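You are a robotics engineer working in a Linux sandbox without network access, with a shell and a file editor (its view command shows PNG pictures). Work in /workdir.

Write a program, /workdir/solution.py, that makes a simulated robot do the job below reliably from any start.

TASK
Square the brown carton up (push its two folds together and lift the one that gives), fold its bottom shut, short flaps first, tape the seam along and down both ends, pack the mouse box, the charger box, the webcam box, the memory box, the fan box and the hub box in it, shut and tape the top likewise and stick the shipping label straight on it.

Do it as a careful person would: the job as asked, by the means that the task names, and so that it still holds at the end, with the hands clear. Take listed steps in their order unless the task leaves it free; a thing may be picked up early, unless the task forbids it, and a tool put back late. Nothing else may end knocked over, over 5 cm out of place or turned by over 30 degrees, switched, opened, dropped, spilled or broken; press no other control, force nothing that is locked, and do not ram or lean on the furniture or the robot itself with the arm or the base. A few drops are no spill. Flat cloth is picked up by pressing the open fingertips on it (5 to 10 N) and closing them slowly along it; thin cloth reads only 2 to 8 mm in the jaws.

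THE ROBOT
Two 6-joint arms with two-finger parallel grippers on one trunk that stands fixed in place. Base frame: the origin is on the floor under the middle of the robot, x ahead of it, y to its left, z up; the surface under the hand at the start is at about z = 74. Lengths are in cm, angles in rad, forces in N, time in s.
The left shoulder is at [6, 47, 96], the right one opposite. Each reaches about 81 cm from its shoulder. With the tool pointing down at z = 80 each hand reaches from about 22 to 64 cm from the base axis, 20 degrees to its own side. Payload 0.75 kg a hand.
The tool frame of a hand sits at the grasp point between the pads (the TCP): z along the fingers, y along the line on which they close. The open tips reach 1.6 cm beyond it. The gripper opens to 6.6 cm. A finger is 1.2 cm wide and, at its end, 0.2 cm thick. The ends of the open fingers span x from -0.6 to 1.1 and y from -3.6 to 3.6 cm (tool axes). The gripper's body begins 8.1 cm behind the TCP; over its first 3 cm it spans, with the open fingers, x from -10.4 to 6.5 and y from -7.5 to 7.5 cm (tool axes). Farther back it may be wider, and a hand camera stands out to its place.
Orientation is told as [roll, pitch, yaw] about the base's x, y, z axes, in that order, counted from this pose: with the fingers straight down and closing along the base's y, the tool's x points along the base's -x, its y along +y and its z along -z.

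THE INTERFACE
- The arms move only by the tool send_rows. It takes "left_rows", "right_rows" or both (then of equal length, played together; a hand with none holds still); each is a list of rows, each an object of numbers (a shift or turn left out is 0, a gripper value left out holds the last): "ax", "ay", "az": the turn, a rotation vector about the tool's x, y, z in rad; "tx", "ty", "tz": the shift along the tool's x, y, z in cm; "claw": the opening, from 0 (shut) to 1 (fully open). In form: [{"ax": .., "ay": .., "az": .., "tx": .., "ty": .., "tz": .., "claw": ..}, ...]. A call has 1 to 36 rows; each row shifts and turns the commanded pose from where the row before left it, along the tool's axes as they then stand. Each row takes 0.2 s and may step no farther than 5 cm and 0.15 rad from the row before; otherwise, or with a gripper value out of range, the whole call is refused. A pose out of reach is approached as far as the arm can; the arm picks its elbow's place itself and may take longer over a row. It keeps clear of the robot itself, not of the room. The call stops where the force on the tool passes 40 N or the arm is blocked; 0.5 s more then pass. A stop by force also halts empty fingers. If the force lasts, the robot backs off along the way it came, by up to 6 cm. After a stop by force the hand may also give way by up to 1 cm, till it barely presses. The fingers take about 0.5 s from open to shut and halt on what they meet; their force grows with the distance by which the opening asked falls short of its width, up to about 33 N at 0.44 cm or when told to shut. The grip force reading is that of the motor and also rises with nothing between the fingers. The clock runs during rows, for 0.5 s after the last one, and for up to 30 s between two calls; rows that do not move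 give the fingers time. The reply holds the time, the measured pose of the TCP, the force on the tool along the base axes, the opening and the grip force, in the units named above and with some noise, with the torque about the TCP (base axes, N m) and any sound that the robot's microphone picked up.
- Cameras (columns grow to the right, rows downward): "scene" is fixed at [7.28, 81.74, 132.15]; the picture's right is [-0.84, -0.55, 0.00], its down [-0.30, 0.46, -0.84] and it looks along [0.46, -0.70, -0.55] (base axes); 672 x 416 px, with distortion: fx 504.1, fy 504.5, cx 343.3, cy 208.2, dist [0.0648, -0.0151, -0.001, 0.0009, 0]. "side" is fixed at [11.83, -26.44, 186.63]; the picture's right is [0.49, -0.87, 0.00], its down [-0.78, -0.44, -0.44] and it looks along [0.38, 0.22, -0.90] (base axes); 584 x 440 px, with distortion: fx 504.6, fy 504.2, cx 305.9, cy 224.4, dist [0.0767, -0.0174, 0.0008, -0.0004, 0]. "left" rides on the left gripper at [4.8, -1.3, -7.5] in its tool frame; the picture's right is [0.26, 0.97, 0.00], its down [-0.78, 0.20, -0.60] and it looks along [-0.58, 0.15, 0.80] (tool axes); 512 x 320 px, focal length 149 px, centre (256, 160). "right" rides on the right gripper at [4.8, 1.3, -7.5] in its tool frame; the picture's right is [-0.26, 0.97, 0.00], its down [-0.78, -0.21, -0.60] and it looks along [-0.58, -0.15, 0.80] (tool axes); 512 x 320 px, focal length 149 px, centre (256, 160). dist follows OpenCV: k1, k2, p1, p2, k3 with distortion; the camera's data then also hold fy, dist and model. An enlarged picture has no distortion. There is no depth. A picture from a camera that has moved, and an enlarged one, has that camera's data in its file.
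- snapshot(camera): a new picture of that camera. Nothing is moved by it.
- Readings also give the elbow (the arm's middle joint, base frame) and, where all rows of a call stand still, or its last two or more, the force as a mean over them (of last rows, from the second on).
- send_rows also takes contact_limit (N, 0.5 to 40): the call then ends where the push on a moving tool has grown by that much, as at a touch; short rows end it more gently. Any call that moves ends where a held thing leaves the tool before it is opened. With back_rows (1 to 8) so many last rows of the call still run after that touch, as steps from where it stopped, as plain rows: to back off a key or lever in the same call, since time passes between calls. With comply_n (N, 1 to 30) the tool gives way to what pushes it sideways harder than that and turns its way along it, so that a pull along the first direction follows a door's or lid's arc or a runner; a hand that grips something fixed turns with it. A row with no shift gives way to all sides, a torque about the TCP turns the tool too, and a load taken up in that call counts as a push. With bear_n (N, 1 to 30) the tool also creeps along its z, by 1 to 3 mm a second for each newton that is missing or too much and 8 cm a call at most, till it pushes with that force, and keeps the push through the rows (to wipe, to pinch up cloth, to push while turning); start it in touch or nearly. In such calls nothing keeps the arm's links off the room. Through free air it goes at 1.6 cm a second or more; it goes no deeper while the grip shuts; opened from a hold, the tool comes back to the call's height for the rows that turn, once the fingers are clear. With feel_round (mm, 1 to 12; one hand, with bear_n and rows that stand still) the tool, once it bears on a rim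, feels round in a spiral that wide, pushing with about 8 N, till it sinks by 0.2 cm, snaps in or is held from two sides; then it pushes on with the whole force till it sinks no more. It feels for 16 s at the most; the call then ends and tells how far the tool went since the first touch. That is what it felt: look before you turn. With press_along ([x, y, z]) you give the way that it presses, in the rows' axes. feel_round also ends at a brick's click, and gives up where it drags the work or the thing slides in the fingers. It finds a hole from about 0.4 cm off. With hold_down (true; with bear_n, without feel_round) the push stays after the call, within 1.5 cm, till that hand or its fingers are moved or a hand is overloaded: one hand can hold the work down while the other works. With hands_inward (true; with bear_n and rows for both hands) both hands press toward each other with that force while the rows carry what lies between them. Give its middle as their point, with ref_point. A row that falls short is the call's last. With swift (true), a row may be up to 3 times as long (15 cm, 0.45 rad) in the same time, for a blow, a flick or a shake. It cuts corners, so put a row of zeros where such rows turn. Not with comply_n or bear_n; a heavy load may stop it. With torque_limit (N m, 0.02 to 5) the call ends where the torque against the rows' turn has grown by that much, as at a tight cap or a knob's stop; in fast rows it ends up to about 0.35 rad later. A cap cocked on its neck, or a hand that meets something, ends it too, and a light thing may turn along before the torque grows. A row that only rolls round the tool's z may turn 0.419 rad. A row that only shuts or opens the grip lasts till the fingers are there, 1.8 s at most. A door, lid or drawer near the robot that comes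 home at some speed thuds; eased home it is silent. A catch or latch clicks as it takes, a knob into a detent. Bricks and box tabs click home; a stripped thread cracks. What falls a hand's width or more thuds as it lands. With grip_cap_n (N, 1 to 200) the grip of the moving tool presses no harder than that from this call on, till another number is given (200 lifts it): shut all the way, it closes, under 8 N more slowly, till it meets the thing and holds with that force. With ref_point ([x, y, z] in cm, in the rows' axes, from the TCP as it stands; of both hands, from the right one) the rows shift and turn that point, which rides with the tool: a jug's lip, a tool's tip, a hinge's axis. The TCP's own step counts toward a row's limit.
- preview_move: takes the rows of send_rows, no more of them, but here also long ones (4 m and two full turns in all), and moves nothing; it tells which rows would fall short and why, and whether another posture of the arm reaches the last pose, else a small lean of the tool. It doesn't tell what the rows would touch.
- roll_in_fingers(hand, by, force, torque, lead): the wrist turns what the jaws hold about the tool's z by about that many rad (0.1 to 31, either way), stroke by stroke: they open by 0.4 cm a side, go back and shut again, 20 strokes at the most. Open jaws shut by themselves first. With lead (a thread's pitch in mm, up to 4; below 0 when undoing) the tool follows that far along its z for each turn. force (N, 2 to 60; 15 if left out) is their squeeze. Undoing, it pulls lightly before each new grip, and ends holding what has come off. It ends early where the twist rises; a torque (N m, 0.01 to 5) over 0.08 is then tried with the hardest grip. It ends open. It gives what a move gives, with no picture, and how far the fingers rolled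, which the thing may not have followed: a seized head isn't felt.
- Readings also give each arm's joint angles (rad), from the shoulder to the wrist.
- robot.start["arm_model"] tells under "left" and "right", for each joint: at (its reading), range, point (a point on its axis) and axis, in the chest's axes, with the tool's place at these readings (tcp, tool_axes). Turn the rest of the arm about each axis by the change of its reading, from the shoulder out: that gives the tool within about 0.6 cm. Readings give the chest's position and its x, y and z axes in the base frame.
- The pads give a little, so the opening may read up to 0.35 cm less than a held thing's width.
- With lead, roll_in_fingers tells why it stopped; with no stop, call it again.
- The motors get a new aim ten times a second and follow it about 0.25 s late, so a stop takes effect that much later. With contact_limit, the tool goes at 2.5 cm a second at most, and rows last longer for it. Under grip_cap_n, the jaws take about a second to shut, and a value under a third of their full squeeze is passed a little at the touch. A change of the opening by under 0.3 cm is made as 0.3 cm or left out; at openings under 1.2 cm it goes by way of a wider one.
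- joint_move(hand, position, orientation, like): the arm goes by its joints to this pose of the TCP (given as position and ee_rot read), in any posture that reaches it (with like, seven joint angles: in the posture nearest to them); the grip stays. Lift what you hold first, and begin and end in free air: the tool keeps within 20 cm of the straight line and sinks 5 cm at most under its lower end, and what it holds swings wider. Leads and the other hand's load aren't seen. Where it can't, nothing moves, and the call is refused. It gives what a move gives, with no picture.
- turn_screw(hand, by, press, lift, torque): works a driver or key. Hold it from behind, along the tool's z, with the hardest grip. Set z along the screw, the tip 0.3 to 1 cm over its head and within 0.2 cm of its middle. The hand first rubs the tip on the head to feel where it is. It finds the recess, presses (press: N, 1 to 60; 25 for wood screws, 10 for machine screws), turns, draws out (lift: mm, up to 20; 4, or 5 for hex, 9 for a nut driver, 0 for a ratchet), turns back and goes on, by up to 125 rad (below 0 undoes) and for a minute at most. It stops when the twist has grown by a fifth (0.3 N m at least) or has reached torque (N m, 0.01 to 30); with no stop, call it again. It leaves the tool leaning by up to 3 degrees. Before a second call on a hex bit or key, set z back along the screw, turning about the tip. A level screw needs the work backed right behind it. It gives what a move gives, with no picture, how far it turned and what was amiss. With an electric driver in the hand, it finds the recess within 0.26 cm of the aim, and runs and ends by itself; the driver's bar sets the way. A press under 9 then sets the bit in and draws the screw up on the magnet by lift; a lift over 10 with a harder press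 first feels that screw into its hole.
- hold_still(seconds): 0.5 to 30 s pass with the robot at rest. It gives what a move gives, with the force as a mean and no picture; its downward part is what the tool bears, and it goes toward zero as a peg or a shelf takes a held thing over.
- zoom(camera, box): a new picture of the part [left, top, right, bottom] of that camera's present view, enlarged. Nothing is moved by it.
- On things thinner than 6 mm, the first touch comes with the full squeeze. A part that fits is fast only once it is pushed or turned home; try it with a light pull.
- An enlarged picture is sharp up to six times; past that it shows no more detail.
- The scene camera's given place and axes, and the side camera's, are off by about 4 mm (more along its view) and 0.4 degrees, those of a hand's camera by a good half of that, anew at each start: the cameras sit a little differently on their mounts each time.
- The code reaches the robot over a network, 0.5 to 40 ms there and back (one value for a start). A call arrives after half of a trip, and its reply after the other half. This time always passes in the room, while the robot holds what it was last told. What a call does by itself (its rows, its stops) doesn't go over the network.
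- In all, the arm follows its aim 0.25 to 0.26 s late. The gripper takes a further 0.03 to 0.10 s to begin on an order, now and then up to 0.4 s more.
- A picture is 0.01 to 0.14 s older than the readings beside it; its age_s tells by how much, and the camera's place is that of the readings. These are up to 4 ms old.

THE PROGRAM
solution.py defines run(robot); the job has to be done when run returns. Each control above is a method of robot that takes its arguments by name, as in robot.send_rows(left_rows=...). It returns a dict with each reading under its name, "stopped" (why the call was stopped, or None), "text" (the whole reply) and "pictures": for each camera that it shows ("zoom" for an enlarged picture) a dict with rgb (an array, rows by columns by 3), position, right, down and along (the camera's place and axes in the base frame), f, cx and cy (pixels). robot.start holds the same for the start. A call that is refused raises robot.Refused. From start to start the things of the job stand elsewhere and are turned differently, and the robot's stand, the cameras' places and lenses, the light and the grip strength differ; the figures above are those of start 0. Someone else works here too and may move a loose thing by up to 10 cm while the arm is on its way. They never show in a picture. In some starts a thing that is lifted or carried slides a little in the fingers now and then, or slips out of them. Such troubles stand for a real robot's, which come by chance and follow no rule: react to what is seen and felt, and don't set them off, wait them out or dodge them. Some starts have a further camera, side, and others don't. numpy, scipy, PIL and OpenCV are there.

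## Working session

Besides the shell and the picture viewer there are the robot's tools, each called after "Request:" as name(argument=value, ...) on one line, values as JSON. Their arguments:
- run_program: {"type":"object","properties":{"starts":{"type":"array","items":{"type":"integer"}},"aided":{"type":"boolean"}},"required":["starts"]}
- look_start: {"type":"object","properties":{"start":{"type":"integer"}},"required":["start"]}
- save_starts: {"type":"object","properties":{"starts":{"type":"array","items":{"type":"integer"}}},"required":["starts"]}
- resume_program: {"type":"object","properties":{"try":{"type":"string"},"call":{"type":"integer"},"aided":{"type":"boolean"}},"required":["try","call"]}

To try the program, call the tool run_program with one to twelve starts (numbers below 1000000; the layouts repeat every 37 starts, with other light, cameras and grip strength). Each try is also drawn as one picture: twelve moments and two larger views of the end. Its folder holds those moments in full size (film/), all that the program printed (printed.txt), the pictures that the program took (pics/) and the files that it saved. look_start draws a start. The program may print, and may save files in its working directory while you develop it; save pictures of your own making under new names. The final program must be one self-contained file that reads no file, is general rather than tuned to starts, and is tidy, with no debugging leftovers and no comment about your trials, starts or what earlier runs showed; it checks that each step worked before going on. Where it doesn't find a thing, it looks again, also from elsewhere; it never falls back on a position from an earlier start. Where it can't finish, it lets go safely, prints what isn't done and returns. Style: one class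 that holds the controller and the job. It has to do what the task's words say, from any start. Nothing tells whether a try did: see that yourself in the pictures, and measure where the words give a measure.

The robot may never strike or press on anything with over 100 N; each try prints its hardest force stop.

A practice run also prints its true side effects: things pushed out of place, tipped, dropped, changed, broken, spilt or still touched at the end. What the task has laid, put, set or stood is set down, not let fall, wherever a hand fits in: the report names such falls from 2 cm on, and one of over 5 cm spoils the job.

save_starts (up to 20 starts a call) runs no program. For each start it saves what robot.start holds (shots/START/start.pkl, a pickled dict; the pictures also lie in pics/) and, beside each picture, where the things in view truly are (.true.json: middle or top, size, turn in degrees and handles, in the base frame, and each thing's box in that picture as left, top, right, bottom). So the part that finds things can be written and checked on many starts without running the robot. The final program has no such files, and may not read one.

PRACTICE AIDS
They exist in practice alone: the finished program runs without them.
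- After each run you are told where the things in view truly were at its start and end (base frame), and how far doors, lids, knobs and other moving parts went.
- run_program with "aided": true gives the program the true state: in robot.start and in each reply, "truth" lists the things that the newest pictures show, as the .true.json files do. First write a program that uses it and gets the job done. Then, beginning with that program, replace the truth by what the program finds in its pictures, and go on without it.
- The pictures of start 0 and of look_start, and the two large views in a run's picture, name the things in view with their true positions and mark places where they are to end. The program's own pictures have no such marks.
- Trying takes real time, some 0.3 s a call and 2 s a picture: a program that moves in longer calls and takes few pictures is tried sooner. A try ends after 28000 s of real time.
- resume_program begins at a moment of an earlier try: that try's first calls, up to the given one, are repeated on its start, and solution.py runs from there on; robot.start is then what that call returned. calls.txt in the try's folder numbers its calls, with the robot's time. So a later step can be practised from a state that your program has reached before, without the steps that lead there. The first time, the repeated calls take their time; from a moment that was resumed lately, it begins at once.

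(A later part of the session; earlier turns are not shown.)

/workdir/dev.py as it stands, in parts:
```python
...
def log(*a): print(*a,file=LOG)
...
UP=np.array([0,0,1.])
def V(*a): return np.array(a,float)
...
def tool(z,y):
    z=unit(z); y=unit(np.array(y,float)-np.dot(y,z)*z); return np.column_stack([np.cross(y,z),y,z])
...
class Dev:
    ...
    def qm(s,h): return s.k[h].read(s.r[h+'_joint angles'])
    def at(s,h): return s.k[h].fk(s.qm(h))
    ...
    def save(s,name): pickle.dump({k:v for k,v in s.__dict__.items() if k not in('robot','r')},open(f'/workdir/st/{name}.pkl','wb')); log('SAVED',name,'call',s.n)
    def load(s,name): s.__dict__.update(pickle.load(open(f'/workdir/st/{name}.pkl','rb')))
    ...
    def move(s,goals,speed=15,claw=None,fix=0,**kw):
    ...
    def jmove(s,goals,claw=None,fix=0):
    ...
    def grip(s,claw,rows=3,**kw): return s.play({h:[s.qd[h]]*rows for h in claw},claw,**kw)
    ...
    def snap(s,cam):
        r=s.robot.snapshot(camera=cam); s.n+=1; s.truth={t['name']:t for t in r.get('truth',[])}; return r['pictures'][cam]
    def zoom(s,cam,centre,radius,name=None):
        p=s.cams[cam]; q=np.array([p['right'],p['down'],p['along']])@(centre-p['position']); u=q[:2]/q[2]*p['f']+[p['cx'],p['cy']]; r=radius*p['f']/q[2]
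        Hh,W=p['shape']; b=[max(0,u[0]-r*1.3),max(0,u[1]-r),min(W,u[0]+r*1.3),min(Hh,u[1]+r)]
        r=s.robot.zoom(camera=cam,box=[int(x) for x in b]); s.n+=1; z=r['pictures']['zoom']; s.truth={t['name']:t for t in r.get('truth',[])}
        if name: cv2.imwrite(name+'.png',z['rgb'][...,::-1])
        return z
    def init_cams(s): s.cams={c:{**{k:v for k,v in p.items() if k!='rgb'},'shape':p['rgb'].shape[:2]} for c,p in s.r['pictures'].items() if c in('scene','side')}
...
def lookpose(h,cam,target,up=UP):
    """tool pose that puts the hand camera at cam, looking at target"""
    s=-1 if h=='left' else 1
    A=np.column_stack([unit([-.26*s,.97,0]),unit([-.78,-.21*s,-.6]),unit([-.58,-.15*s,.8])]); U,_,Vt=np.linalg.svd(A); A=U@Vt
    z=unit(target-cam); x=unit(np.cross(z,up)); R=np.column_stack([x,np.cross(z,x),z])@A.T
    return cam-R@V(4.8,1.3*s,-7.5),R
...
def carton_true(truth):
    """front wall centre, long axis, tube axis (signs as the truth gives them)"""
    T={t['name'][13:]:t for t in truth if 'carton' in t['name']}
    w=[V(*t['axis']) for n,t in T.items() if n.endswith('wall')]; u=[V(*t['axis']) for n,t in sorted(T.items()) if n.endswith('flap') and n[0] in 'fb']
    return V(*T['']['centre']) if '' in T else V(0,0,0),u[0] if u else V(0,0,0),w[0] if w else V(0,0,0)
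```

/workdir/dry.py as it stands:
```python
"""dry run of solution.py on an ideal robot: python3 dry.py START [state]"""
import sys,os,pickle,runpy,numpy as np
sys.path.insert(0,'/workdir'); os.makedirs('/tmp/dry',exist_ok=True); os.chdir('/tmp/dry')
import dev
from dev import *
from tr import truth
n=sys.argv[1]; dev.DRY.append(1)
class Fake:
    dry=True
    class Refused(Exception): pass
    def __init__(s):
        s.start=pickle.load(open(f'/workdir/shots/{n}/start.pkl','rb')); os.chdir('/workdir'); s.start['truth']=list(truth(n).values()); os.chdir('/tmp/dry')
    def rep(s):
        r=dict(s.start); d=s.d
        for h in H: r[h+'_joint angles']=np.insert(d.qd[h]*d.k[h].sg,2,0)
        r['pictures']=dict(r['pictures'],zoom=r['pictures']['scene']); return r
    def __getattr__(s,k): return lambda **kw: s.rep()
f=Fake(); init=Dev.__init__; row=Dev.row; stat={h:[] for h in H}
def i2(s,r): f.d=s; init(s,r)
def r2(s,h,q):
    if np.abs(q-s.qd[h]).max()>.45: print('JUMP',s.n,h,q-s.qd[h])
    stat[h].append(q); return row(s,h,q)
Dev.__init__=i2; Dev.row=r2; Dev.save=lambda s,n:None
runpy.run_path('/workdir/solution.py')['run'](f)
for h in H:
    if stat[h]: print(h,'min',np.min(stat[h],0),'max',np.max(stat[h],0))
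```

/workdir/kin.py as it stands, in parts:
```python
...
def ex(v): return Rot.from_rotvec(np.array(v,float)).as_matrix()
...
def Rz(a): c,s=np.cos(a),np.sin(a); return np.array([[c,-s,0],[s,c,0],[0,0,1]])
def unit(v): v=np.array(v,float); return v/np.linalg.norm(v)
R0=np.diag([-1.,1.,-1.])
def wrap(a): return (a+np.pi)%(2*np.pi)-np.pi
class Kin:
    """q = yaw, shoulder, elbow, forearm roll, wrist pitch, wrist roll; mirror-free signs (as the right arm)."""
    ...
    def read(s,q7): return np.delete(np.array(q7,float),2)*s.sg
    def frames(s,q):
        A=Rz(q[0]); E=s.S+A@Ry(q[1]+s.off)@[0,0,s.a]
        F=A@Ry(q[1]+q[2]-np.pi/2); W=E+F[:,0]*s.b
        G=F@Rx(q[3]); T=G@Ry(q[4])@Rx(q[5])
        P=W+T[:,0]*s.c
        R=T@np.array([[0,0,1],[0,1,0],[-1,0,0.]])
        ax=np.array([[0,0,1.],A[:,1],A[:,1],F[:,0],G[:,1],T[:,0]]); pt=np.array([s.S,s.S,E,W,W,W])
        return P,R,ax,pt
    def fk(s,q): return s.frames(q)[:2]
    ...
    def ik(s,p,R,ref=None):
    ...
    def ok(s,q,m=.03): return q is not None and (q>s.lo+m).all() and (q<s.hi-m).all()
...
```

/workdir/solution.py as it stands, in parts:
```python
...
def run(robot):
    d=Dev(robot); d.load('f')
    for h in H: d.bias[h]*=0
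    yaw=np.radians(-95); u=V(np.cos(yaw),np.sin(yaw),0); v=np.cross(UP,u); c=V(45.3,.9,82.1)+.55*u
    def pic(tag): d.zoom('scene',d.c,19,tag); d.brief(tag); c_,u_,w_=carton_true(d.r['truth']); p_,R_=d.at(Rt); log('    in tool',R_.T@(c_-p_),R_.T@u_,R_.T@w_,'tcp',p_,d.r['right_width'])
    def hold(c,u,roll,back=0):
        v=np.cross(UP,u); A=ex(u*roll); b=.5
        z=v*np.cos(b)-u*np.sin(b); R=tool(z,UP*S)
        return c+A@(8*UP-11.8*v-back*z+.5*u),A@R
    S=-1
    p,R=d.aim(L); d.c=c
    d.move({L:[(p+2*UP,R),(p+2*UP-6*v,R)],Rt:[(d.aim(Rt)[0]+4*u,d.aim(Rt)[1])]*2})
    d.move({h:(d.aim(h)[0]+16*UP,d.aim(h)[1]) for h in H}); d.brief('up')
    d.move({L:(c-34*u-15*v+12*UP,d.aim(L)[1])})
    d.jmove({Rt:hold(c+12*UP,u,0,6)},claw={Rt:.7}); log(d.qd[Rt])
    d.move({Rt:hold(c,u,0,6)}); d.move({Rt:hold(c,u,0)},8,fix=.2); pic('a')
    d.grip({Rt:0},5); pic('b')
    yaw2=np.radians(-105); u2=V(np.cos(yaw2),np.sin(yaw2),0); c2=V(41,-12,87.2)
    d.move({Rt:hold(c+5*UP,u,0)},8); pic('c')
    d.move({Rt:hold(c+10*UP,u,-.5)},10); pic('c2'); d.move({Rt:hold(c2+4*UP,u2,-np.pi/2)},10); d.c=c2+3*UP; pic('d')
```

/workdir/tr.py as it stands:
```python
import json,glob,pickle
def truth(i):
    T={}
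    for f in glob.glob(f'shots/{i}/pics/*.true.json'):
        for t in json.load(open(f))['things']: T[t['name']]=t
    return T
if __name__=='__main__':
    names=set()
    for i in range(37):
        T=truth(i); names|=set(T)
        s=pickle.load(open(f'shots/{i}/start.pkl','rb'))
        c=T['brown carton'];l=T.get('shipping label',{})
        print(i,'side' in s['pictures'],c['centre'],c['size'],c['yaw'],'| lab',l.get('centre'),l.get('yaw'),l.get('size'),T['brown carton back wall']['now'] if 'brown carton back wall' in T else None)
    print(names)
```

```bash
cd /workdir; python - <<'E'
s=open('solution.py').read()
s=s[:s.index("    d.move({Rt:hold(c,u,0,6)})")]+'''    def lg(tag):
        c_,u_,w_=carton_true(d.r['truth']); p_,R_=d.at(Rt); log(tag,d.r['t'],R_.T@(c_-p_),R_.T@u_,R_.T@w_,d.r['right_width'],d.r['right_finger_force'])
    d.move({Rt:hold(c,u,0,6)}); d.zoom('scene',c,19); d.save('h0')
    d.move({Rt:hold(c,u,0,-1.5)},8,fix=.2); lg('open')
    d.grip({Rt:0},5); lg('shut')
    for i in range(2): d.grip({Rt:0},8); lg('wait')
    d.move({Rt:hold(c+8*UP,u,0,-1.5)},8); lg('up')
    for i in range(3): d.grip({Rt:0},8); lg('wait')
    for a in (.5,1,1.57,1,.5,0):
        d.move({Rt:hold(c+10*UP-5*v*a/1.57,u,-a,-1.5)},10); lg('roll%g'%a)
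'''
open('solution.py','w').write(s)
E
python dry.py 4 2>&1 | tail -3
```

```text
    if not s.k[h].ok(q): raise RuntimeError(f'unreachable {h} {p} {R[:,2]} {q}')
                         ^^^^^^^^^^^^^^^^^^^^^^^^^^^^^^^^^^^^^^^^^^^^^^^^^^^^^^^
RuntimeError: unreachable right [ 48.25   0.31 102.59] [ 0.04  0.48 -0.88] None
```

```bash
cd /workdir; sed -i 's/-5\*v\*a\/1.57/+(9*u-9*v)*a\/1.57/' solution.py; python dry.py 4 2>&1 | tail -3
```

```text
JUMP 105 left [ 0.18 -0.04  0.02 -0.36 -0.13  0.48]
left min [-1.41 -0.51  1.89  0.98  0.1  -2.46] max [-0.45  0.72  2.73  1.7   0.82 -1.05]
right min [ 0.21  0.08  1.23 -2.14  0.6  -2.19] max [1.47 0.73 2.07 1.22 1.33 1.11]
```

Request:
resume_program(try="runs/017_start4", call=103, aided=true)

```text
start 4: the program ran to its end; ended at 311 s after 20 calls; force stops 0; side effects: parcel back bottom is still touched; picture: runs/030_start4/film.png
truly, at the start (base frame, cm): brown carton middle [44.5, 1.3, 74.2], turned -91.0 degrees; mouse box middle [33.2, 18.3, 75.9], turned -71.0 degrees; brown carton inside top [40.0, 1.3, 82.3], turned -91.0 degrees; charger box middle [42.4, 34.0, 75.7], turned -69.0 degrees; webcam box middle [63.4, 16.1, 76.3], turned -46.0 degrees; memory box middle [45.3, 21.3, 75.0], turned 156.0 degrees; fan box middle [65.4, -11.1, 75.2], turned 79.0 degrees; hub box middle [55.2, 27.7, 75.2], turned -3.0 degrees; shipping label middle [64.2, -56.7, 81.5], turned -97.0 degrees; brown carton back bottom flap middle [35.2, -14.6, 75.1], turned to 0.0 degrees (shut 90.0, open 0.0); brown carton back wall middle [44.3, -14.7, 75.1], turned to 178.0 degrees (shut 90.0, open 0.0); brown carton front bottom flap middle [35.3, 1.4, 74.2], turned to 0.0 degrees (shut 90.0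, open 0.0); brown carton left bottom flap middle [35.8, 4.4, 74.8], turned to 0.0 degrees (shut 90.0, open 0.0); brown carton left wall middle [44.5, 4.3, 74.8], turned to 2.0 degrees (shut 90.0, open 0.0); brown carton back top flap middle [53.4, -14.8, 75.1], turned to 0.0 degrees (shut 90.0, open 0.0); brown carton left top flap middle [53.3, 4.2, 74.8], turned to 0.0 degrees (shut 90.0, open 0.0)
truly, at the end (base frame, cm): brown carton middle [44.1, 1.0, 82.0], turned -96.0 degrees; mouse box middle [32.8, 18.7, 75.9], turned -70.0 degrees; brown carton inside top [40.3, 1.5, 90.5], turned -96.0 degrees; charger box middle [42.4, 34.0, 75.7], turned -69.0 degrees; webcam box middle [63.4, 16.2, 76.3], turned -47.0 degrees; memory box middle [45.3, 21.3, 75.0], turned 156.0 degrees; fan box middle [65.4, -11.1, 75.2], turned 79.0 degrees; hub box middle [55.2, 27.7, 75.2], turned -3.0 degrees; shipping label middle [64.2, -56.7, 81.5], turned -97.0 degrees; brown carton back bottom flap middle [36.1, 0.5, 98.9], turned to 0.6 degrees (shut 90.0, open 0.0); brown carton back wall middle [45.2, -0.4, 98.3], turned to 95.4 degrees (shut 90.0, open 0.0); brown carton right bottom flap middle [34.8, -10.0, 90.9], turned to -0.0 degrees (shut 90.0, open 0.0); brown carton right wall middle [43.5, -10.8, 90.3], turned to 84.6 degrees (shut 90.0, open 0.0); brown carton left bottom flap middle [37.0, 12.2, 90.7], turned to 1.2 degrees (shut 90.0, open 0.0); brown carton front bottom flap middle [35.0, 1.9, 82.7], turned to 0.3 degrees (shut 90.0, open 0.0); brown carton left wall middle [45.7, 11.4, 90.0], turned to 84.6 degrees (shut 90.0, open 0.0)
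truly, parts that move: brown carton back bottom flap turns from 90 (shut) to 0 (open) degrees: 0 at the start, -2.3 to 1.2 on the way, 0.6 at the end; brown carton back wall turns from 90 (shut) to 0 (open) degrees: 178 at the start, 92.6 to 178 on the way, 95.4 at the end; brown carton front bottom flap turns from 90 (shut) to 0 (open) degrees: 0 at the start, 0 to 0.3 on the way, 0.3 at the end; brown carton left bottom flap turns from 90 (shut) to 0 (open) degrees: 0 at the start, 0 to 1.3 on the way, 1.2 at the end; brown carton left wall turns from 90 (shut) to 0 (open) degrees: 2 at the start, 2 to 87.5 on the way, 84.6 at the end; brown carton back top flap turns from 90 (shut) to 0 (open) degrees: 0 at the start, 0 to 0 on the way, 0 at the end; brown carton left top flap turns from 90 (shut) to 0 (open) degrees: 0 at the start, 0 to 0 on the way, 0 at the end; brown carton right wall turns from 90 (shut) to 0 (open) degrees: 86 at the start, 84.6 to 87.5 on the way, 84.6 at the end
```

```bash
cd /workdir; ./lg | tail -n +3
```

```text
SAVED h0 call 109
open 286.8 [ 4.77 15.93  9.29] [ 0.88 -0.   -0.48] [-0.48 -0.01 -0.88] 4.59 0.1
shut 288.7 [ 5.03 17.36  8.49] [ 0.88 -0.01 -0.49] [-0.49 -0.03 -0.88] 0.26 33.2
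wait 290.9 [ 5.09 17.34  8.45] [ 0.88 -0.01 -0.49] [-0.49 -0.03 -0.88] 0.26 32.9
wait 293.0 [ 5.1  17.32  8.46] [ 0.88 -0.01 -0.49] [-0.49 -0.03 -0.88] 0.26 32.9
up 294.6 [ 3.51 17.71  8.26] [ 0.88 -0.01 -0.48] [-0.47 -0.09 -0.88] 0.23 32.8
wait 296.7 [ 3.55 17.79  8.1 ] [ 0.88 -0.01 -0.48] [-0.47 -0.09 -0.87] 0.23 32.9
wait 298.9 [ 3.57 17.9   8.08] [ 0.88 -0.01 -0.48] [-0.47 -0.09 -0.87] 0.23 32.3
wait 301.0 [ 3.57 17.8   8.08] [ 0.88 -0.01 -0.48] [-0.47 -0.09 -0.87] 0.23 33.1
roll0.5 302.6 [ 1.73 17.18  8.14] [ 0.9   0.03 -0.44] [-0.43 -0.09 -0.89] 0.23 32.8
roll1 304.3 [ 0.3  16.34  8.48] [ 0.92  0.05 -0.38] [-0.38 -0.04 -0.92] 0.23 32.7
roll1.57 305.8 [-0.22 16.12  8.43] [ 0.93  0.02 -0.34] [-0.35  0.   -0.94] 0.23 32.7
roll1 307.5 [ 0.57 16.25  9.07] [ 0.92  0.05 -0.38] [-0.39 -0.01 -0.92] 0.23 32.6
roll0.5 309.0 [ 2.04 16.96  8.92] [ 0.9   0.04 -0.45] [-0.44 -0.05 -0.9 ] 0.23 32.8
roll0 310.6 [ 3.82 17.87  8.47] [ 0.88 -0.   -0.49] [-0.48 -0.08 -0.87] 0.23 33.3
```

```bash
cd /workdir
cat > solution.py <<'E'
import sys; sys.path.insert(0,'/workdir')
from dev import *
def run(robot):
    d=Dev(robot); d.init_cams(); k=d.k[L]
    T={t['name']:t for t in robot.start['truth']}
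    names=[n for n in('hub box','memory box','charger box','webcam box','mouse box') if n in T and k.ok(k.ik(V(*T[n]['centre'])+12*UP,R0))]
    n=names[0]; t=T[n]; c=V(*t['centre']); log(t)
    yaw=np.radians(t['yaw']); yaw=wrap(2*(yaw+np.pi/2*(t['size'][0]<t['size'][1])))/2; R=Rz(yaw)@R0
    d.jmove({L:(c+12*UP,R),Rt:(V(30,-50,110),R0)},fix=.2); d.snap('side'); d.move({L:(c+max(0,75.9-c[2])*UP,R)},8,fix=.2); d.grip({L:0},5); log(d.r['left_width'])
    out=[]; rng=np.random.default_rng(0)
    d.move({L:(c+12*UP,R)}); d.jmove({L:(V(38,35,105),R0)})
    while len(out)<70:
        q=d.qd[L]+rng.normal(size=6)*[.4,.3,.4,.9,.7,1.4]
        if not k.ok(q,.1): continue
        F=[k.frames(d.qd[L]+(q-d.qd[L])*f) for f in np.linspace(0,1,12)]
        if not all(P[2]>92 and 22<P[0]<58 and -5<P[1]<70 and pt[3][2]>96 and pt[3][0]>20 and pt[2][2]>105 and R[2,2]<.3 for P,R,ax,pt in F): continue
        d.jmove({L:q}); t={t['name']:t for t in d.r['truth']}.get(n)
        out.append((d.qm(L),q,t,d.r['left_force'],d.r['left_torque']))
    pickle.dump(out,open('cal.pkl','wb')); log(np.array([o[0] for o in out]).min(0),np.array([o[0] for o in out]).max(0))
E
for i in 4 11 0; do python dry.py $i 2>&1 | tail -3; done
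```

```text
left min [-1.06 -0.66  1.03 -2.91 -1.71 -2.86] max [0.66 0.87 2.58 2.32 2.07 2.89]
right min [-0.12 -0.38  1.23 -0.    1.59 -0.12] max [0.85 0.34 1.82 0.   1.7  0.85]
left min [-1.06 -0.66  1.03 -2.91 -1.71 -2.86] max [0.66 0.8  2.58 2.32 2.07 2.89]
right min [-0.12 -0.38  0.84  0.    1.7  -0.12] max [0.92 0.62 1.82 0.   1.7  0.91]
left min [-1.06 -0.66  1.03 -2.91 -1.71 -2.86] max [0.66 0.63 2.58 2.32 2.07 2.89]
right min [-0.12 -0.38  1.36  0.    1.46 -0.12] max [0.85 0.33 1.82 0.   1.7  0.85]
```

Request:
run_program(starts=[4,11,0], aided=true)

```text
start 4: the program ran to its end; ended at 199 s after 80 calls; force stops 0; side effects: parcel hub is still touched; picture: runs/031_start4/film.png
truly, at the start (base frame, cm): brown carton middle [44.5, 1.3, 74.2], turned -91.0 degrees; mouse box middle [33.2, 18.3, 75.9], turned -71.0 degrees; brown carton inside top [40.0, 1.3, 82.3], turned -91.0 degrees; charger box middle [42.4, 34.0, 75.7], turned -69.0 degrees; webcam box middle [63.4, 16.1, 76.3], turned -46.0 degrees; memory box middle [45.3, 21.3, 75.0], turned 156.0 degrees; fan box middle [65.4, -11.1, 75.2], turned 79.0 degrees; hub box middle [55.2, 27.7, 75.2], turned -3.0 degrees; shipping label middle [64.2, -56.7, 81.5], turned -97.0 degrees; brown carton back bottom flap middle [35.2, -14.6, 75.1], turned to 0.0 degrees (shut 90.0, open 0.0); brown carton back wall middle [44.3, -14.7, 75.1], turned to 178.0 degrees (shut 90.0, open 0.0); brown carton front bottom flap middle [35.3, 1.4, 74.2], turned to 0.0 degrees (shut 90.0, open 0.0); brown carton left bottom flap middle [35.8, 4.4, 74.8], turned to 0.0 degrees (shut 90.0, open 0.0); brown carton left wall middle [44.5, 4.3, 74.8], turned to 2.0 degrees (shut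 90.0, open 0.0); brown carton back top flap middle [53.4, -14.8, 75.1], turned to 0.0 degrees (shut 90.0, open 0.0); brown carton left top flap middle [53.3, 4.2, 74.8], turned to 0.0 degrees (shut 90.0, open 0.0)
truly, at the end (base frame, cm): brown carton middle [44.5, 1.3, 74.2], turned -91.0 degrees; mouse box middle [33.2, 18.3, 75.9], turned -71.0 degrees; brown carton inside top [40.0, 1.3, 82.3], turned -91.0 degrees; charger box middle [42.4, 34.0, 75.7], turned -69.0 degrees; webcam box middle [63.4, 16.1, 76.3], turned -46.0 degrees; memory box middle [45.3, 21.3, 75.0], turned 156.0 degrees; fan box middle [65.4, -11.1, 75.2], turned 79.0 degrees; hub box middle [40.0, 33.5, 156.4], turned 50.0 degrees; shipping label middle [64.2, -56.7, 81.5], turned -97.0 degrees; red tape gun middle [42.6, -42.5, 76.9], turned -3.0 degrees
truly, parts that move: brown carton back bottom flap turns from 90 (shut) to 0 (open) degrees: 0 at the start, 0 to 0 on the way, 0 at the end; brown carton back wall turns from 90 (shut) to 0 (open) degrees: 178 at the start, 178 to 178 on the way, 178 at the end; brown carton front bottom flap turns from 90 (shut) to 0 (open) degrees: 0 at the start, 0 to 0 on the way, 0 at the end; brown carton left bottom flap turns from 90 (shut) to 0 (open) degrees: 0 at the start, 0 to 0 on the way, 0 at the end; brown carton left wall turns from 90 (shut) to 0 (open) degrees: 2 at the start, 2 to 2 on the way, 2 at the end; brown carton back top flap turns from 90 (shut) to 0 (open) degrees: 0 at the start, 0 to 0 on the way, 0 at the end; brown carton left top flap turns from 90 (shut) to 0 (open) degrees: 0 at the start, 0 to 0 on the way, 0 at the end; brown carton front top flap turns from 90 (shut) to 0 (open) degrees: 0 at the start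, 0 to 0 on the way, 0 at the end

start 11: the program ran to its end; ended at 199 s after 84 calls; force stops 0; side effects: parcel hub is still touched; picture: runs/031_start11/film.png
truly, at the start (base frame, cm): brown carton middle [43.0, 13.0, 74.2], turned -90.0 degrees; mouse box middle [31.7, 37.5, 75.9], turned -166.0 degrees; brown carton inside top [38.5, 13.0, 82.3], turned -90.0 degrees; charger box middle [34.0, 50.0, 75.7], turned -77.0 degrees; webcam box middle [46.8, 29.4, 76.3], turned -106.0 degrees; memory box middle [62.6, 34.1, 75.0], turned -77.0 degrees; fan box middle [65.3, 11.9, 75.2], turned 164.0 degrees; hub box middle [56.7, 46.6, 75.2], turned -32.0 degrees; shipping label middle [53.5, -37.5, 81.5], turned -90.0 degrees; brown carton back bottom flap middle [33.9, -3.0, 75.1], turned to 0.0 degrees (shut 90.0, open 0.0); brown carton back wall middle [43.0, -3.0, 75.1], turned to 178.0 degrees (shut 90.0, open 0.0); brown carton back top flap middle [52.1, -3.0, 75.1], turned to 0.0 degrees (shut 90.0, open 0.0); brown carton front bottom flap middle [33.9, 13.0, 74.2], turned to 0.0 degrees (shut 90.0, open 0.0); brown carton left bottom flap middle [34.3, 16.0, 74.8], turned to 0.0 degrees (shut 90.0, open 0.0); brown carton left wall middle [43.0, 16.0, 74.8], turned to 2.0 degrees (shut 90.0, open 0.0); red tape gun middle [44.9, -22.5, 76.9], turned 0.0 degrees
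truly, at the end (base frame, cm): brown carton middle [43.0, 13.0, 74.2], turned -90.0 degrees; mouse box middle [31.7, 37.5, 75.9], turned -166.0 degrees; brown carton inside top [38.5, 13.0, 82.3], turned -90.0 degrees; charger box middle [34.0, 50.0, 75.7], turned -77.0 degrees; webcam box middle [46.8, 29.4, 76.3], turned -106.0 degrees; memory box middle [62.6, 34.1, 75.0], turned -77.0 degrees; fan box middle [65.3, 11.9, 75.2], turned 164.0 degrees; hub box middle [43.9, 36.1, 154.8], turned 50.0 degrees; shipping label middle [53.5, -37.5, 81.5], turned -90.0 degrees; label feeder middle [56.1, -37.5, 77.7], turned -90.0 degrees
truly, parts that move: brown carton back bottom flap turns from 90 (shut) to 0 (open) degrees: 0 at the start, 0 to 0 on the way, 0 at the end; brown carton back wall turns from 90 (shut) to 0 (open) degrees: 178 at the start, 178 to 178 on the way, 178 at the end; brown carton back top flap turns from 90 (shut) to 0 (open) degrees: 0 at the start, 0 to 0 on the way, 0 at the end; brown carton front bottom flap turns from 90 (shut) to 0 (open) degrees: 0 at the start, 0 to 0 on the way, 0 at the end; brown carton left bottom flap turns from 90 (shut) to 0 (open) degrees: 0 at the start, 0 to 0 on the way, 0 at the end; brown carton left wall turns from 90 (shut) to 0 (open) degrees: 2 at the start, 2 to 2 on the way, 2 at the end; brown carton left top flap turns from 90 (shut) to 0 (open) degrees: 0 at the start, 0 to 0 on the way, 0 at the end; brown carton front top flap turns from 90 (shut) to 0 (open) degrees: 0 at the start, 0 to 0 on the way, 0 at the end

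start 0: the program ran to its end; ended at 186 s after 81 calls; force stops 0; side effects: parcel memory is still touched; picture: runs/031_start0/film.png
truly, at the start (base frame, cm): brown carton middle [39.1, 2.4, 74.2], turned -73.0 degrees; mouse box middle [54.9, 21.6, 75.9], turned -101.0 degrees; brown carton inside top [34.8, 1.1, 82.3], turned -73.0 degrees; charger box middle [32.4, 23.2, 75.7], turned 78.0 degrees; webcam box middle [65.2, -10.1, 76.3], turned -109.0 degrees; memory box middle [42.1, 21.8, 75.0], turned -161.0 degrees; fan box middle [36.3, 41.8, 75.2], turned 177.0 degrees; hub box middle [66.7, 40.3, 75.2], turned -7.0 degrees; shipping label middle [47.0, -50.6, 81.5], turned -83.0 degrees; brown carton back bottom flap middle [35.1, -15.5, 75.1], turned to 0.0 degrees (shut 90.0, open 0.0); brown carton back wall middle [43.8, -12.8, 75.1], turned to 178.0 degrees (shut 90.0, open 0.0); brown carton front bottom flap middle [30.4, -0.2, 74.2], turned to 0.0 degrees (shut 90.0, open 0.0); brown carton left bottom flap middle [29.9, 2.8, 74.8], turned to 0.0 degrees (shut 90.0, open 0.0); brown carton left wall middle [38.2, 5.3, 74.8], turned to 2.0 degrees (shut 90.0, open 0.0); brown carton back top flap middle [52.5, -10.2, 75.1], turned to 0.0 degrees (shut 90.0, open 0.0); brown carton front top flap middle [47.8, 5.1, 74.2], turned to 0.0 degrees (shut 90.0, open 0.0)
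truly, at the end (base frame, cm): brown carton middle [39.1, 2.4, 74.2], turned -73.0 degrees; mouse box middle [54.9, 21.6, 75.9], turned -101.0 degrees; brown carton inside top [34.8, 1.1, 82.3], turned -73.0 degrees; charger box middle [32.5, 23.2, 75.7], turned 77.0 degrees; webcam box middle [65.2, -10.1, 76.3], turned -109.0 degrees; memory box middle [-1.6, 24.9, 84.9], turned 97.0 degrees; fan box middle [36.3, 41.8, 75.2], turned 177.0 degrees; hub box middle [66.7, 40.3, 75.2], turned -7.0 degrees; shipping label middle [47.0, -50.6, 81.5], turned -83.0 degrees; label feeder middle [49.6, -50.3, 77.7], turned -83.0 degrees; brown carton left bottom flap middle [29.9, 2.8, 74.8], turned to 0.0 degrees (shut 90.0, open 0.0); red tape gun middle [44.0, -31.2, 76.9], turned -1.0 degrees; brown carton front bottom flap middle [30.4, -0.2, 74.2], turned to 0.0 degrees (shut 90.0, open 0.0)
truly, parts that move: brown carton back bottom flap turns from 90 (shut) to 0 (open) degrees: 0 at the start, 0 to 0 on the way, 0 at the end; brown carton back wall turns from 90 (shut) to 0 (open) degrees: 178 at the start, 178 to 178 on the way, 178 at the end; brown carton front bottom flap turns from 90 (shut) to 0 (open) degrees: 0 at the start, 0 to 0 on the way, 0 at the end; brown carton left bottom flap turns from 90 (shut) to 0 (open) degrees: 0 at the start, 0 to 0 on the way, 0 at the end; brown carton left wall turns from 90 (shut) to 0 (open) degrees: 2 at the start, 2 to 2 on the way, 2 at the end; brown carton back top flap turns from 90 (shut) to 0 (open) degrees: 0 at the start, 0 to 0 on the way, 0 at the end; brown carton front top flap turns from 90 (shut) to 0 (open) degrees: 0 at the start, 0 to 0 on the way, 0 at the end; brown carton left top flap turns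 from 90 (shut) to 0 (open) degrees: 0 at the start, 0 to 0 on the way, 0 at the end
```

```bash
cd /workdir; cat > an3.py <<'E'
import pickle,sys
from kin import *
from scipy.optimize import least_squares
np.set_printoptions(precision=2,suppress=True,linewidth=170)
k=Kin('left')
def grav(q):
    P,R,ax,pt=k.frames(q); E,W=pt[2],pt[3]; z=R[:,2]
    ms=[(1.2,(k.S+E)/2,1),(1.0,(E+W)/2,2),(.9,W+z*8,4)]
    return np.array([sum(m*9.8*np.dot(np.cross(c-pt[j],[0,0,-1]),ax[j])/100 for m,c,jj in ms if jj>=j or (j==3 and jj==4)) for j in range(6)])
for s in (4,11,0):
    o=pickle.load(open(f'runs/031_start{s}/cal.pkl','rb'))
    Q=np.array([a[0] for a in o]); C=np.array([a[2]['centre'] for a in o]); F=[k.fk(q) for q in Q]
    loc=np.array([R.T@(c-p) for (p,R),c in zip(F,C)]); good=np.cumsum(np.linalg.norm(loc,axis=1)>6)==0
    print('start',s,'n',good.sum(),'loc mean',loc[good].mean(0),'sd',loc[good].std(0))
    Q=Q[good];C=C[good]; G=np.array([grav(q) for q in Q]); D=np.sign(np.diff(np.vstack([Q[:1],Q]),axis=0))
    for name,use in(('off',[0]),('off+comp',[0,1]),('off+comp+gsign',[0,1,2]),('off+comp+dir',[0,1,3]),('off+comp+gain',[0,1,4]),('all',[0,1,2,3,4])):
        B=[np.ones_like(Q),G,np.tanh(G/.1),D,Q-Q.mean(0)]
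        def res(x):
            dq=sum(np.radians(x[3+6*i:9+6*i])*B[u] for i,u in enumerate(use))
            return np.r_[np.array([(lambda p,R:p+R@x[:3])(*k.fk(q))-c for q,c in zip(Q+dq,C)]).ravel(),x[3:]*.01]
        r=least_squares(res,np.zeros(3+6*len(use))); print('  ',name,'rms %.3f'%np.sqrt(np.mean(r.fun[:3*len(Q)]**2)),r.x[:3],*r.x[3:].reshape(-1,6))
E
python an3.py
```

```text
start 4 n 70 loc mean [0.1  0.44 0.59] sd [1.3  1.12 0.48]
   off rms 0.206 [0.02 0.1  0.68] [-1.57  0.47 -0.48  4.36  1.52  0.02]
   off+comp rms 0.202 [0.01 0.11 0.67] [-1.56  0.47 -0.86  4.41  1.55  0.  ] [-0.    0.    0.1   0.22 -0.57  0.  ]
   off+comp+gsign rms 0.199 [0.01 0.1  0.67] [-1.57  0.72 -0.44  4.32  1.55  0.  ] [-0.    0.01  0.11  1.05 -1.13  0.  ] [-0.   -0.3  -0.44 -0.46  0.26  0.  ]
   off+comp+dir rms 0.193 [0.01 0.11 0.68] [-1.57  0.43 -0.78  4.43  1.58 -0.  ] [-0.    0.    0.09  0.08 -0.62 -0.  ] [-0.12 -0.03 -0.01 -0.   -0.12  4.31]
   off+comp+gain rms 0.133 [0.02 0.08 0.61] [-1.54  0.17 -0.8   4.06  1.64 -0.  ] [ 0.    0.06  0.08 -0.08 -0.35  0.  ] [-0.61 -0.4   0.08 -0.08 -0.45  4.69]
   all rms 0.126 [0.02 0.08 0.59] [-1.53  0.56 -0.48  3.86  1.59 -0.  ] [-0.    0.05  0.11  0.86 -0.94  0.  ] [-0.   -0.29 -0.48 -0.66  0.24  0.  ] [-0.01 -0.04  0.    0.03 -0.02  1.8 ] [-0.62 -0.24  0.16  0.02 -0.39  5.81]
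start 11 n 70 loc mean [-0.05 -0.17  0.92] sd [1.18 0.92 0.5 ]
   off rms 0.209 [ 0.02 -0.04  0.69] [ 1.81  0.34 -0.58 -3.96  1.84 -0.01]
   off+comp rms 0.197 [ 0.04 -0.05  0.68] [ 1.81  0.75 -0.57 -3.92  1.68  0.  ] [ 0.   -0.06 -0.04  0.71  0.39  0.  ]
   off+comp+gsign rms 0.196 [ 0.05 -0.05  0.67] [ 1.8   0.48 -0.27 -3.99  1.67 -0.  ] [-0.   -0.06 -0.05  1.26  0.42 -0.  ] [ 0.    0.34 -0.27 -0.28 -0.05  0.  ]
   off+comp+dir rms 0.195 [ 0.05 -0.05  0.68] [ 1.81  0.75 -0.57 -3.9   1.69 -0.01] [ 0.   -0.06 -0.04  0.74  0.43  0.  ] [-0.05  0.02  0.02  0.11  0.05  0.05]
   off+comp+gain rms 0.178 [ 0.04 -0.07  0.65] [ 1.84 -1.73  1.04 -4.15  1.78 -0.01] [ 0.    0.4  -0.44  0.61  0.84  0.  ] [-0.3  -3.35 -0.07 -0.02 -0.2  -3.75]
   all rms 0.175 [ 0.05 -0.07  0.65] [ 1.84 -1.96  0.53 -4.12  1.81 -0.01] [-0.    0.4  -0.44  0.7   0.85  0.  ] [-0.    0.25  0.53  0.04 -0.01 -0.  ] [ 0.    0.02  0.03  0.11  0.03 -0.53] [-0.3  -3.36 -0.11 -0.05 -0.25 -3.48]
start 0 n 70 loc mean [-0.21  0.02  0.97] sd [0.62 0.35 0.17]
   off rms 0.310 [-0.14  0.01  0.85] [ 0.51  0.26 -0.32 -0.75  0.92 -0.  ]
   off+comp rms 0.300 [-0.17  0.02  0.74] [ 0.49  0.79  0.25 -0.66  0.83  0.  ] [ 0.   -0.04 -0.17 -1.06 -0.61  0.  ]
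   off+comp+gsign rms 0.296 [-0.17  0.01  0.74] [ 0.47  0.4   0.12 -0.93  0.87  0.01] [ 0.   -0.05 -0.16  0.97  0.42  0.  ] [-0.    0.4   0.12 -0.91 -0.55  0.  ]
   off+comp+dir rms 0.294 [-0.19  0.03  0.76] [ 0.49  0.73  0.18 -0.64  0.86 -0.01] [-0.   -0.04 -0.13 -1.08 -0.66 -0.  ] [ -0.04  -0.01  -0.03   0.11  -0.26 -11.33]
   off+comp+gain rms 0.282 [-0.18  0.01  0.66] [ 0.5   0.28  0.1  -0.75  0.56  0.  ] [-0.    0.09 -0.21  0.07 -0.04  0.  ] [-0.33 -0.85  0.33 -0.3   0.27  2.76]
   all rms 0.273 [-0.2   0.03  0.67] [ 0.49  0.19  0.03 -0.87  0.51  0.01] [-0.    0.07 -0.2   1.39  0.69 -0.  ] [ 0.    0.19  0.03 -0.46 -0.37 -0.  ] [  0.01  -0.03  -0.05   0.13  -0.26 -18.18] [-0.28 -0.72  0.32 -0.33  0.44  7.43]
```

```bash
cd /workdir; python - <<'E'
s=open('an3.py').read()
s=s.replace("(('off',[0]),('off+comp',[0,1]),('off+comp+gsign',[0,1,2]),('off+comp+dir',[0,1,3]),('off+comp+gain',[0,1,4]),('all',[0,1,2,3,4]))","(('off',[0]),('sin1',[0,5,6]),('sin2',[0,7,8]),('sin1+comp',[0,5,6,1]))").replace("Q-Q.mean(0)]","Q-Q.mean(0),np.sin(Q),np.cos(Q),np.sin(2*Q),np.cos(2*Q)]")
s+='''
        if name=='off':
            e=r.fun[:3*len(Q)].reshape(-1,3); el=np.array([k.fk(q)[1].T@a for q,a in zip(Q,e)]); print(el.reshape(14,5,3).mean(1).T, el.std(0))
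'''
exec(s)
E
```

```text
start 4 n 70 loc mean [0.1  0.44 0.59] sd [1.3  1.12 0.48]
   off rms 0.206 [0.02 0.1  0.68] [-1.57  0.47 -0.48  4.36  1.52  0.02]
[[ 0.11  0.06  0.04  0.04 -0.11 -0.22  0.01 -0.03  0.06 -0.06 -0.12 -0.16  0.2   0.14]
 [-0.05  0.09 -0.09  0.16 -0.1  -0.07 -0.06 -0.    0.05 -0.01 -0.25  0.07  0.29 -0.08]
 [-0.03  0.11 -0.07  0.03  0.17  0.36  0.13 -0.04 -0.23 -0.12 -0.03 -0.12 -0.22  0.08]] [0.19 0.22 0.2 ]
   sin1 rms 0.130 [0.01 0.08 0.59] [-1.23  1.63 -0.71  4.05  1.56 -0.  ] [-0.59 -0.01  0.05 -0.03 -0.17 -3.97] [-0.54 -1.07 -0.17 -0.06 -0.31 -5.91]
   sin2 rms 0.136 [0.   0.08 0.57] [-1.5   0.87 -0.74  4.02  1.44  0.  ] [-0.37  0.   -0.12  0.12  0.14  3.44] [-0.34 -0.21  0.06  0.06 -0.12  0.62]
   sin1+comp rms 0.126 [-0.    0.09  0.6 ] [-1.19  1.27 -0.74  4.07  1.66  0.  ] [-0.56 -0.38 -0.08 -0.16 -0.21 -2.43] [-0.58 -1.04 -0.14 -0.05 -0.42 -8.59] [ 0.    0.05  0.06  0.07 -0.51  0.  ]
start 11 n 70 loc mean [-0.05 -0.17  0.92] sd [1.18 0.92 0.5 ]
   off rms 0.209 [ 0.02 -0.04  0.69] [ 1.81  0.34 -0.58 -3.96  1.84 -0.01]
[[-0.02  0.04  0.09 -0.02 -0.05 -0.12 -0.14 -0.08 -0.01 -0.03 -0.12 -0.04  0.29  0.17]
 [-0.18  0.17  0.18 -0.05 -0.08 -0.24  0.05 -0.05  0.05 -0.04 -0.    0.01  0.11  0.09]
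 [ 0.16 -0.13 -0.06 -0.14 -0.2  -0.35 -0.02  0.08  0.1   0.12  0.23  0.15  0.2  -0.16]] [0.19 0.19 0.24]
   sin1 rms 0.182 [ 0.03 -0.07  0.66] [ 1.63  0.04 -0.45 -4.12  1.34 -0.  ] [-0.35 -0.52 -0.15  0.19 -0.57  2.41] [  0.15   0.37   0.18  -0.09   0.36 -18.59]
   sin2 rms 0.181 [ 0.03 -0.07  0.65] [ 1.75  0.39 -0.69 -4.22  1.6   0.02] [-0.18 -0.27  0.04  0.36 -0.3  14.18] [-0.03  0.08 -0.01  0.25 -0.15  8.64]
   sin1+comp rms 0.173 [ 0.03 -0.08  0.67] [ 1.56 -1.9   1.2  -4.15  1.47  0.  ] [-0.4  -3.6   0.07  0.24 -0.61  3.99] [  0.23  -0.09   0.15  -0.09   0.18 -13.27] [ 0.    0.41 -0.46  0.18  0.85  0.  ]
start 0 n 70 loc mean [-0.21  0.02  0.97] sd [0.62 0.35 0.17]
   off rms 0.310 [-0.14  0.01  0.85] [ 0.51  0.26 -0.32 -0.75  0.92 -0.  ]
[[ 0.08  0.03 -0.07  0.26  0.08 -0.    0.08  0.21  0.33  0.21  0.22  0.16  0.17 -1.75]
 [-0.03  0.06  0.15 -0.   -0.01 -0.08 -0.04 -0.1   0.04 -0.08 -0.06 -0.05  0.04  0.18]
 [-0.02 -0.15 -0.11 -0.05 -0.03 -0.05  0.01  0.05  0.02  0.06  0.12  0.08  0.01  0.05]] [0.51 0.12 0.1 ]
   sin1 rms 0.264 [-0.18  0.01  0.64] [ 1.52  0.92 -1.74 -0.95  1.17  0.01] [ 0.01  0.01  0.54 -0.14  1.23 12.57] [-1.25  0.07 -0.91 -0.17 -0.44 -5.19]
   sin2 rms 0.273 [-0.12  0.09  0.72] [ 0.57  0.75 -1.01 -1.07  0.75 -0.02] [  0.18   0.02  -0.4    0.45   0.87 -26.48] [-0.19  0.12  0.05  0.47  0.69 -8.57]
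   sin1+comp rms 0.262 [-0.19  0.02  0.63] [ 1.43  0.47 -1.1  -0.92  1.37 -0.01] [ 0.01 -1.12  0.66 -0.23  1.2  12.85] [-1.16 -0.32 -0.86 -0.21 -0.66 -4.67] [-0.    0.15 -0.17  0.01 -0.09  0.  ]
```

```bash
cd /workdir; cat > an4.py <<'E'
exec(open('an3.py').read().split('for s in')[0])
for s in (4,11,0):
    o=pickle.load(open(f'runs/031_start{s}/cal.pkl','rb'))[:70 if s else 64]
    Q=np.array([a[0] for a in o]); C=np.array([a[2]['centre'] for a in o]); G=np.array([grav(q) for q in Q]); D=np.sign(np.diff(np.vstack([Q[:1],Q]),axis=0))
    for name,use in(('off',[]),('base t',[0]),('base r',[1]),('len',[2]),('base tr',[0,1]),('base tr+len',[0,1,2]),('+comp',[0,1,2,3]),('+dir',[0,1,2,4])):
        def res(x):
            y=np.zeros((5,6)); y[use]=x[9:].reshape(-1,6); kk=Kin('left'); kk.a+=y[2,0]; kk.b+=y[2,1]; kk.c+=y[2,2]; A=ex(np.radians(y[1,:3]))
            dq=np.radians(x[3:9]+y[3]*G+y[4]*D)
            return np.r_[np.array([A@((lambda p,R:p+R@x[:3])(*kk.fk(q))-k.S)+k.S+y[0,:3]-c for q,c in zip(Q+dq,C)]).ravel(),x[3:]*.03]
        r=least_squares(res,np.zeros(9+6*len(use))); print(s,name,'rms %.3f'%np.sqrt(np.mean(r.fun[:3*len(Q)]**2)),r.x[3:8],*[a[:3 if u<3 else 5] for u,a in zip(use,r.x[9:].reshape(-1,6))])
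E
python an4.py
```

```text
4 off rms 0.206 [-1.57  0.47 -0.48  4.35  1.52]
4 base t rms 0.095 [-1.22 -0.    0.09  4.01  1.3 ] [ 0.41 -0.44  0.  ]
4 base r rms 0.163 [-0.7  -0.07 -0.56  4.33  1.52] [ 0.51  0.63 -0.71]
4 len rms 0.203 [-1.57  0.31 -0.2   4.35  1.44] [ 0.11  0.13 -0.  ]
4 base tr rms 0.048 [-0.6  -0.01  0.13  3.95  1.34] [ 0.47 -0.35 -0.01] [ 0.32 -0.1  -0.6 ]
4 base tr+len rms 0.047 [-0.6  -0.03  0.13  3.95  1.33] [ 0.47 -0.36  0.01] [ 0.33 -0.09 -0.6 ] [-0.02  0.01  0.  ]
4 +comp rms 0.047 [-0.6   0.03  0.14  3.96  1.33] [ 0.46 -0.35 -0.01] [ 0.33 -0.08 -0.6 ] [-0. -0. -0.] [ 0.   -0.   -0.01 -0.02 -0.06]
4 +dir rms 0.046 [-0.6  -0.02  0.14  3.94  1.33] [ 0.47 -0.35  0.  ] [ 0.33 -0.11 -0.6 ] [-0.01  0.01 -0.  ] [-0.   -0.02 -0.02 -0.   -0.  ]
11 off rms 0.209 [ 1.81  0.34 -0.58 -3.96  1.84]
11 base t rms 0.101 [ 1.27  0.   -0.31 -4.2   1.84] [ 0.44  0.49 -0.11]
11 base r rms 0.163 [ 0.83  0.06 -0.62 -3.87  1.77] [-0.4   0.42  0.83]
11 len rms 0.205 [ 1.8   0.09 -0.34 -3.94  1.69] [-0.    0.19  0.  ]
11 base tr rms 0.074 [ 0.62  0.04 -0.32 -4.14  1.79] [ 0.41  0.41 -0.11] [-0.29 -0.01  0.62]
11 base tr+len rms 0.073 [ 0.61  0.03 -0.28 -4.13  1.79] [ 0.41  0.43 -0.18] [-0.28 -0.02  0.61] [0.08 0.01 0.  ]
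11 +comp rms 0.071 [ 0.62 -0.09 -0.06 -4.13  1.79] [ 0.42  0.41 -0.13] [-0.31 -0.05  0.62] [0.03 0.03 0.  ] [ 0.    0.02 -0.04  0.15  0.15]
11 +dir rms 0.072 [ 0.61  0.02 -0.28 -4.14  1.79] [ 0.41  0.43 -0.18] [-0.28 -0.02  0.61] [0.08 0.01 0.  ] [ 0.01 -0.01 -0.01  0.    0.01]
0 off rms 0.087 [ 0.53  0.31 -0.46 -1.06  1.11]
0 base t rms 0.065 [ 0.41  0.13 -0.24 -1.21  1.1 ] [ 0.2   0.09 -0.  ]
0 base r rms 0.081 [ 0.25  0.19 -0.46 -1.07  1.1 ] [-0.12  0.13  0.25]
0 len rms 0.085 [ 0.52  0.19 -0.34 -1.05  1.05] [ 0.01  0.09 -0.  ]
0 base tr rms 0.062 [ 0.2   0.14 -0.25 -1.21  1.09] [ 0.19  0.08 -0.  ] [-0.09 -0.01  0.2 ]
0 base tr+len rms 0.062 [ 0.2   0.14 -0.25 -1.21  1.09] [0.19 0.07 0.01] [-0.09 -0.01  0.2 ] [-0.01  0.   -0.  ]
0 +comp rms 0.059 [ 0.21  0.24 -0.53 -1.22  1.09] [0.17 0.09 0.04] [-0.01 -0.02  0.21] [-0.01  0.03 -0.  ] [-0.   -0.02  0.07  0.05  0.  ]
0 +dir rms 0.061 [ 0.2   0.13 -0.24 -1.22  1.09] [0.19 0.08 0.01] [-0.09  0.    0.2 ] [-0.01  0.01 -0.  ] [ 0.01 -0.01  0.    0.02  0.01]
```

```bash
cd /workdir
cat > design.py <<'E'
import os; os.chdir('/tmp')
import sys; sys.path.insert(0,'/workdir')
from dev import *
k=Kin('right'); rng=np.random.default_rng(int(sys.argv[1]))
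HAND=np.array([[0,3.6,1.6],[0,-3.6,1.6],[-11,0,-9.7],[-11,0,-14.5],[6.3,0,-7],[0,7.5,-9],[0,-7.5,-9],[0,0,-20.]])
def clear(q):
    P,R,ax,pt=k.frames(q); X=P+HAND@R.T
    return X[:,2].min()>91 and X[:,0].max()<57 and X[:,1].max()<8 and pt[2][2]>103 and X[:,0].min()>12
def J(q,cam):
    P,R,ax,pt=k.frames(q); c=P+R@V(4.8,1.3,-7.5) if cam else P; I=np.eye(3); r=np.radians(1)
    cols=[np.r_[np.cross(a,c-p)*r,a] for a,p in zip(ax,pt)]+[np.r_[e,0,0,0] for e in I]+[np.r_[np.cross(e,c-k.S)*r,e] for e in I]
    cols+=[np.r_[e,0,0,0]*cam for e in R.T]+[np.r_[0,0,0,e]*cam for e in R.T]
    return np.array(cols).T
prior=np.diag(1/np.r_[1,1,1,4,3,4,[.5]*3,[.6]*3,[.23]*3,[.23]*3]**2)
C=[];W=[]
while len(C)<1500:
    cam=rng.uniform([22,-45,97],[50,0,125]); tg=V(52,rng.uniform(-12,10),76)
    if not 32<np.linalg.norm(tg-cam)<52 or unit(tg-cam)[2]>-.55: continue
    p,R=lookpose('right',cam,tg); R2=ex(unit(tg-cam)*rng.uniform(-np.pi,np.pi))@R; p=cam-R2@V(4.8,1.3,-7.5)
    q=k.ik(p,R2,V(0,0,0,0,rng.choice([-1.5,1.5]),0))
    if k.ok(q,.15) and abs(q[4])>.3 and clear(q) and abs(q[3])<2.2 and abs(q[5])<2.6: C.append(q)
while len(W)<200:
    p=rng.uniform([30,-40,75],[55,10,105]); z=unit(rng.normal(size=3)*[1,1,.5]-UP); q=k.ik(p,tool(z,rng.normal(size=3)))
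    if k.ok(q): W.append(J(q,0)[:3])
M=sum(j.T@j for j in W)/200; F=[J(q,1).T@J(q,1)/.1**2 for q in C]
def cost(S): return np.sqrt(np.trace(np.linalg.solve(prior+sum(F[i] for i in S),M)))
for n in (4,5,6,8):
    S=list(rng.choice(len(C),n))
    for it in range(3):
        for j in range(n): S[j]=min(range(len(C)),key=lambda i:cost(S[:j]+[i]+S[j+1:]))
    print(n,'%.3f'%cost(S))
    if n==6:
        import itertools
        home=k.ik(V(30,-35,105),R0)
        def ok(a,b): return all(clear(a+(b-a)*f) for f in np.linspace(0,1,25))
        N=[home]+[C[i] for i in S]; D=np.array([[np.abs(a-b).max()+100*(not ok(a,b)) for a in N] for b in N])
        o=min(itertools.permutations(range(1,7)),key=lambda o:sum(D[a,b] for a,b in zip((0,)+o,o+(0,)))); print(sum(D[a,b] for a,b in zip((0,)+o,o+(0,))))
        for i in o: print(N[i].round(2).tolist(),k.fk(N[i])[0],k.fk(N[i])[1][:,2])
E
python design.py 1; python design.py 2
```

```text
4 0.139
5 0.118
6 0.108
14.706283655082991
[-0.18, 0.11, 2.12, 1.65, 1.09, 1.41] [ 49.67 -36.95 102.2 ] [ 0.56  0.8  -0.23]
[1.04, 0.9, 0.57, -0.32, 2.02, 0.35] [36.07 -6.65 95.15] [ 0.07 -0.45 -0.89]
[0.92, -0.7, 2.8, -1.78, 0.63, -0.44] [ 31.12 -33.11 101.51] [ 0.92  0.25 -0.3 ]
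[1.11, 0.8, 0.62, -0.9, 1.55, -2.23] [ 45.8   -2.45 104.77] [ 0.75 -0.25 -0.61]
[0.08, 0.31, 1.61, 0.48, 1.46, -1.15] [ 44.25 -34.89  95.17] [-0.23  0.44 -0.87]
[1.38, 0.47, 1.72, 1.66, -1.16, 1.22] [33.04 -2.5  96.49] [ 0.95  0.1  -0.3 ]
8 0.093
4 0.144
5 0.119
6 0.110
314.0002945359015
[1.22, 0.71, 1.11, 1.98, -1.5, 1.37] [41.18 -3.89 99.32] [ 0.85 -0.34 -0.4 ]
[-0.18, 0.18, 2.15, -1.43, -1.1, -1.83] [ 49.75 -37.19  99.33] [ 0.57  0.79 -0.22]
[1.1, -0.37, 2.74, -1.92, 0.9, -0.17] [ 31.72 -28.54  99.21] [ 0.94  0.23 -0.27]
[1.12, 0.7, 0.8, -0.2, 1.85, 0.81] [31.31 -4.15 97.86] [ 0.08 -0.28 -0.96]
[0.51, 0.53, 1.28, 0.33, 1.24, -1.11] [ 47.86 -16.37  93.01] [-0.06  0.32 -0.95]
[-0.17, 0.33, 1.91, 0.98, 1.62, -0.56] [ 39.48 -36.01  95.78] [-0.24  0.88 -0.4 ]
8 0.095
```

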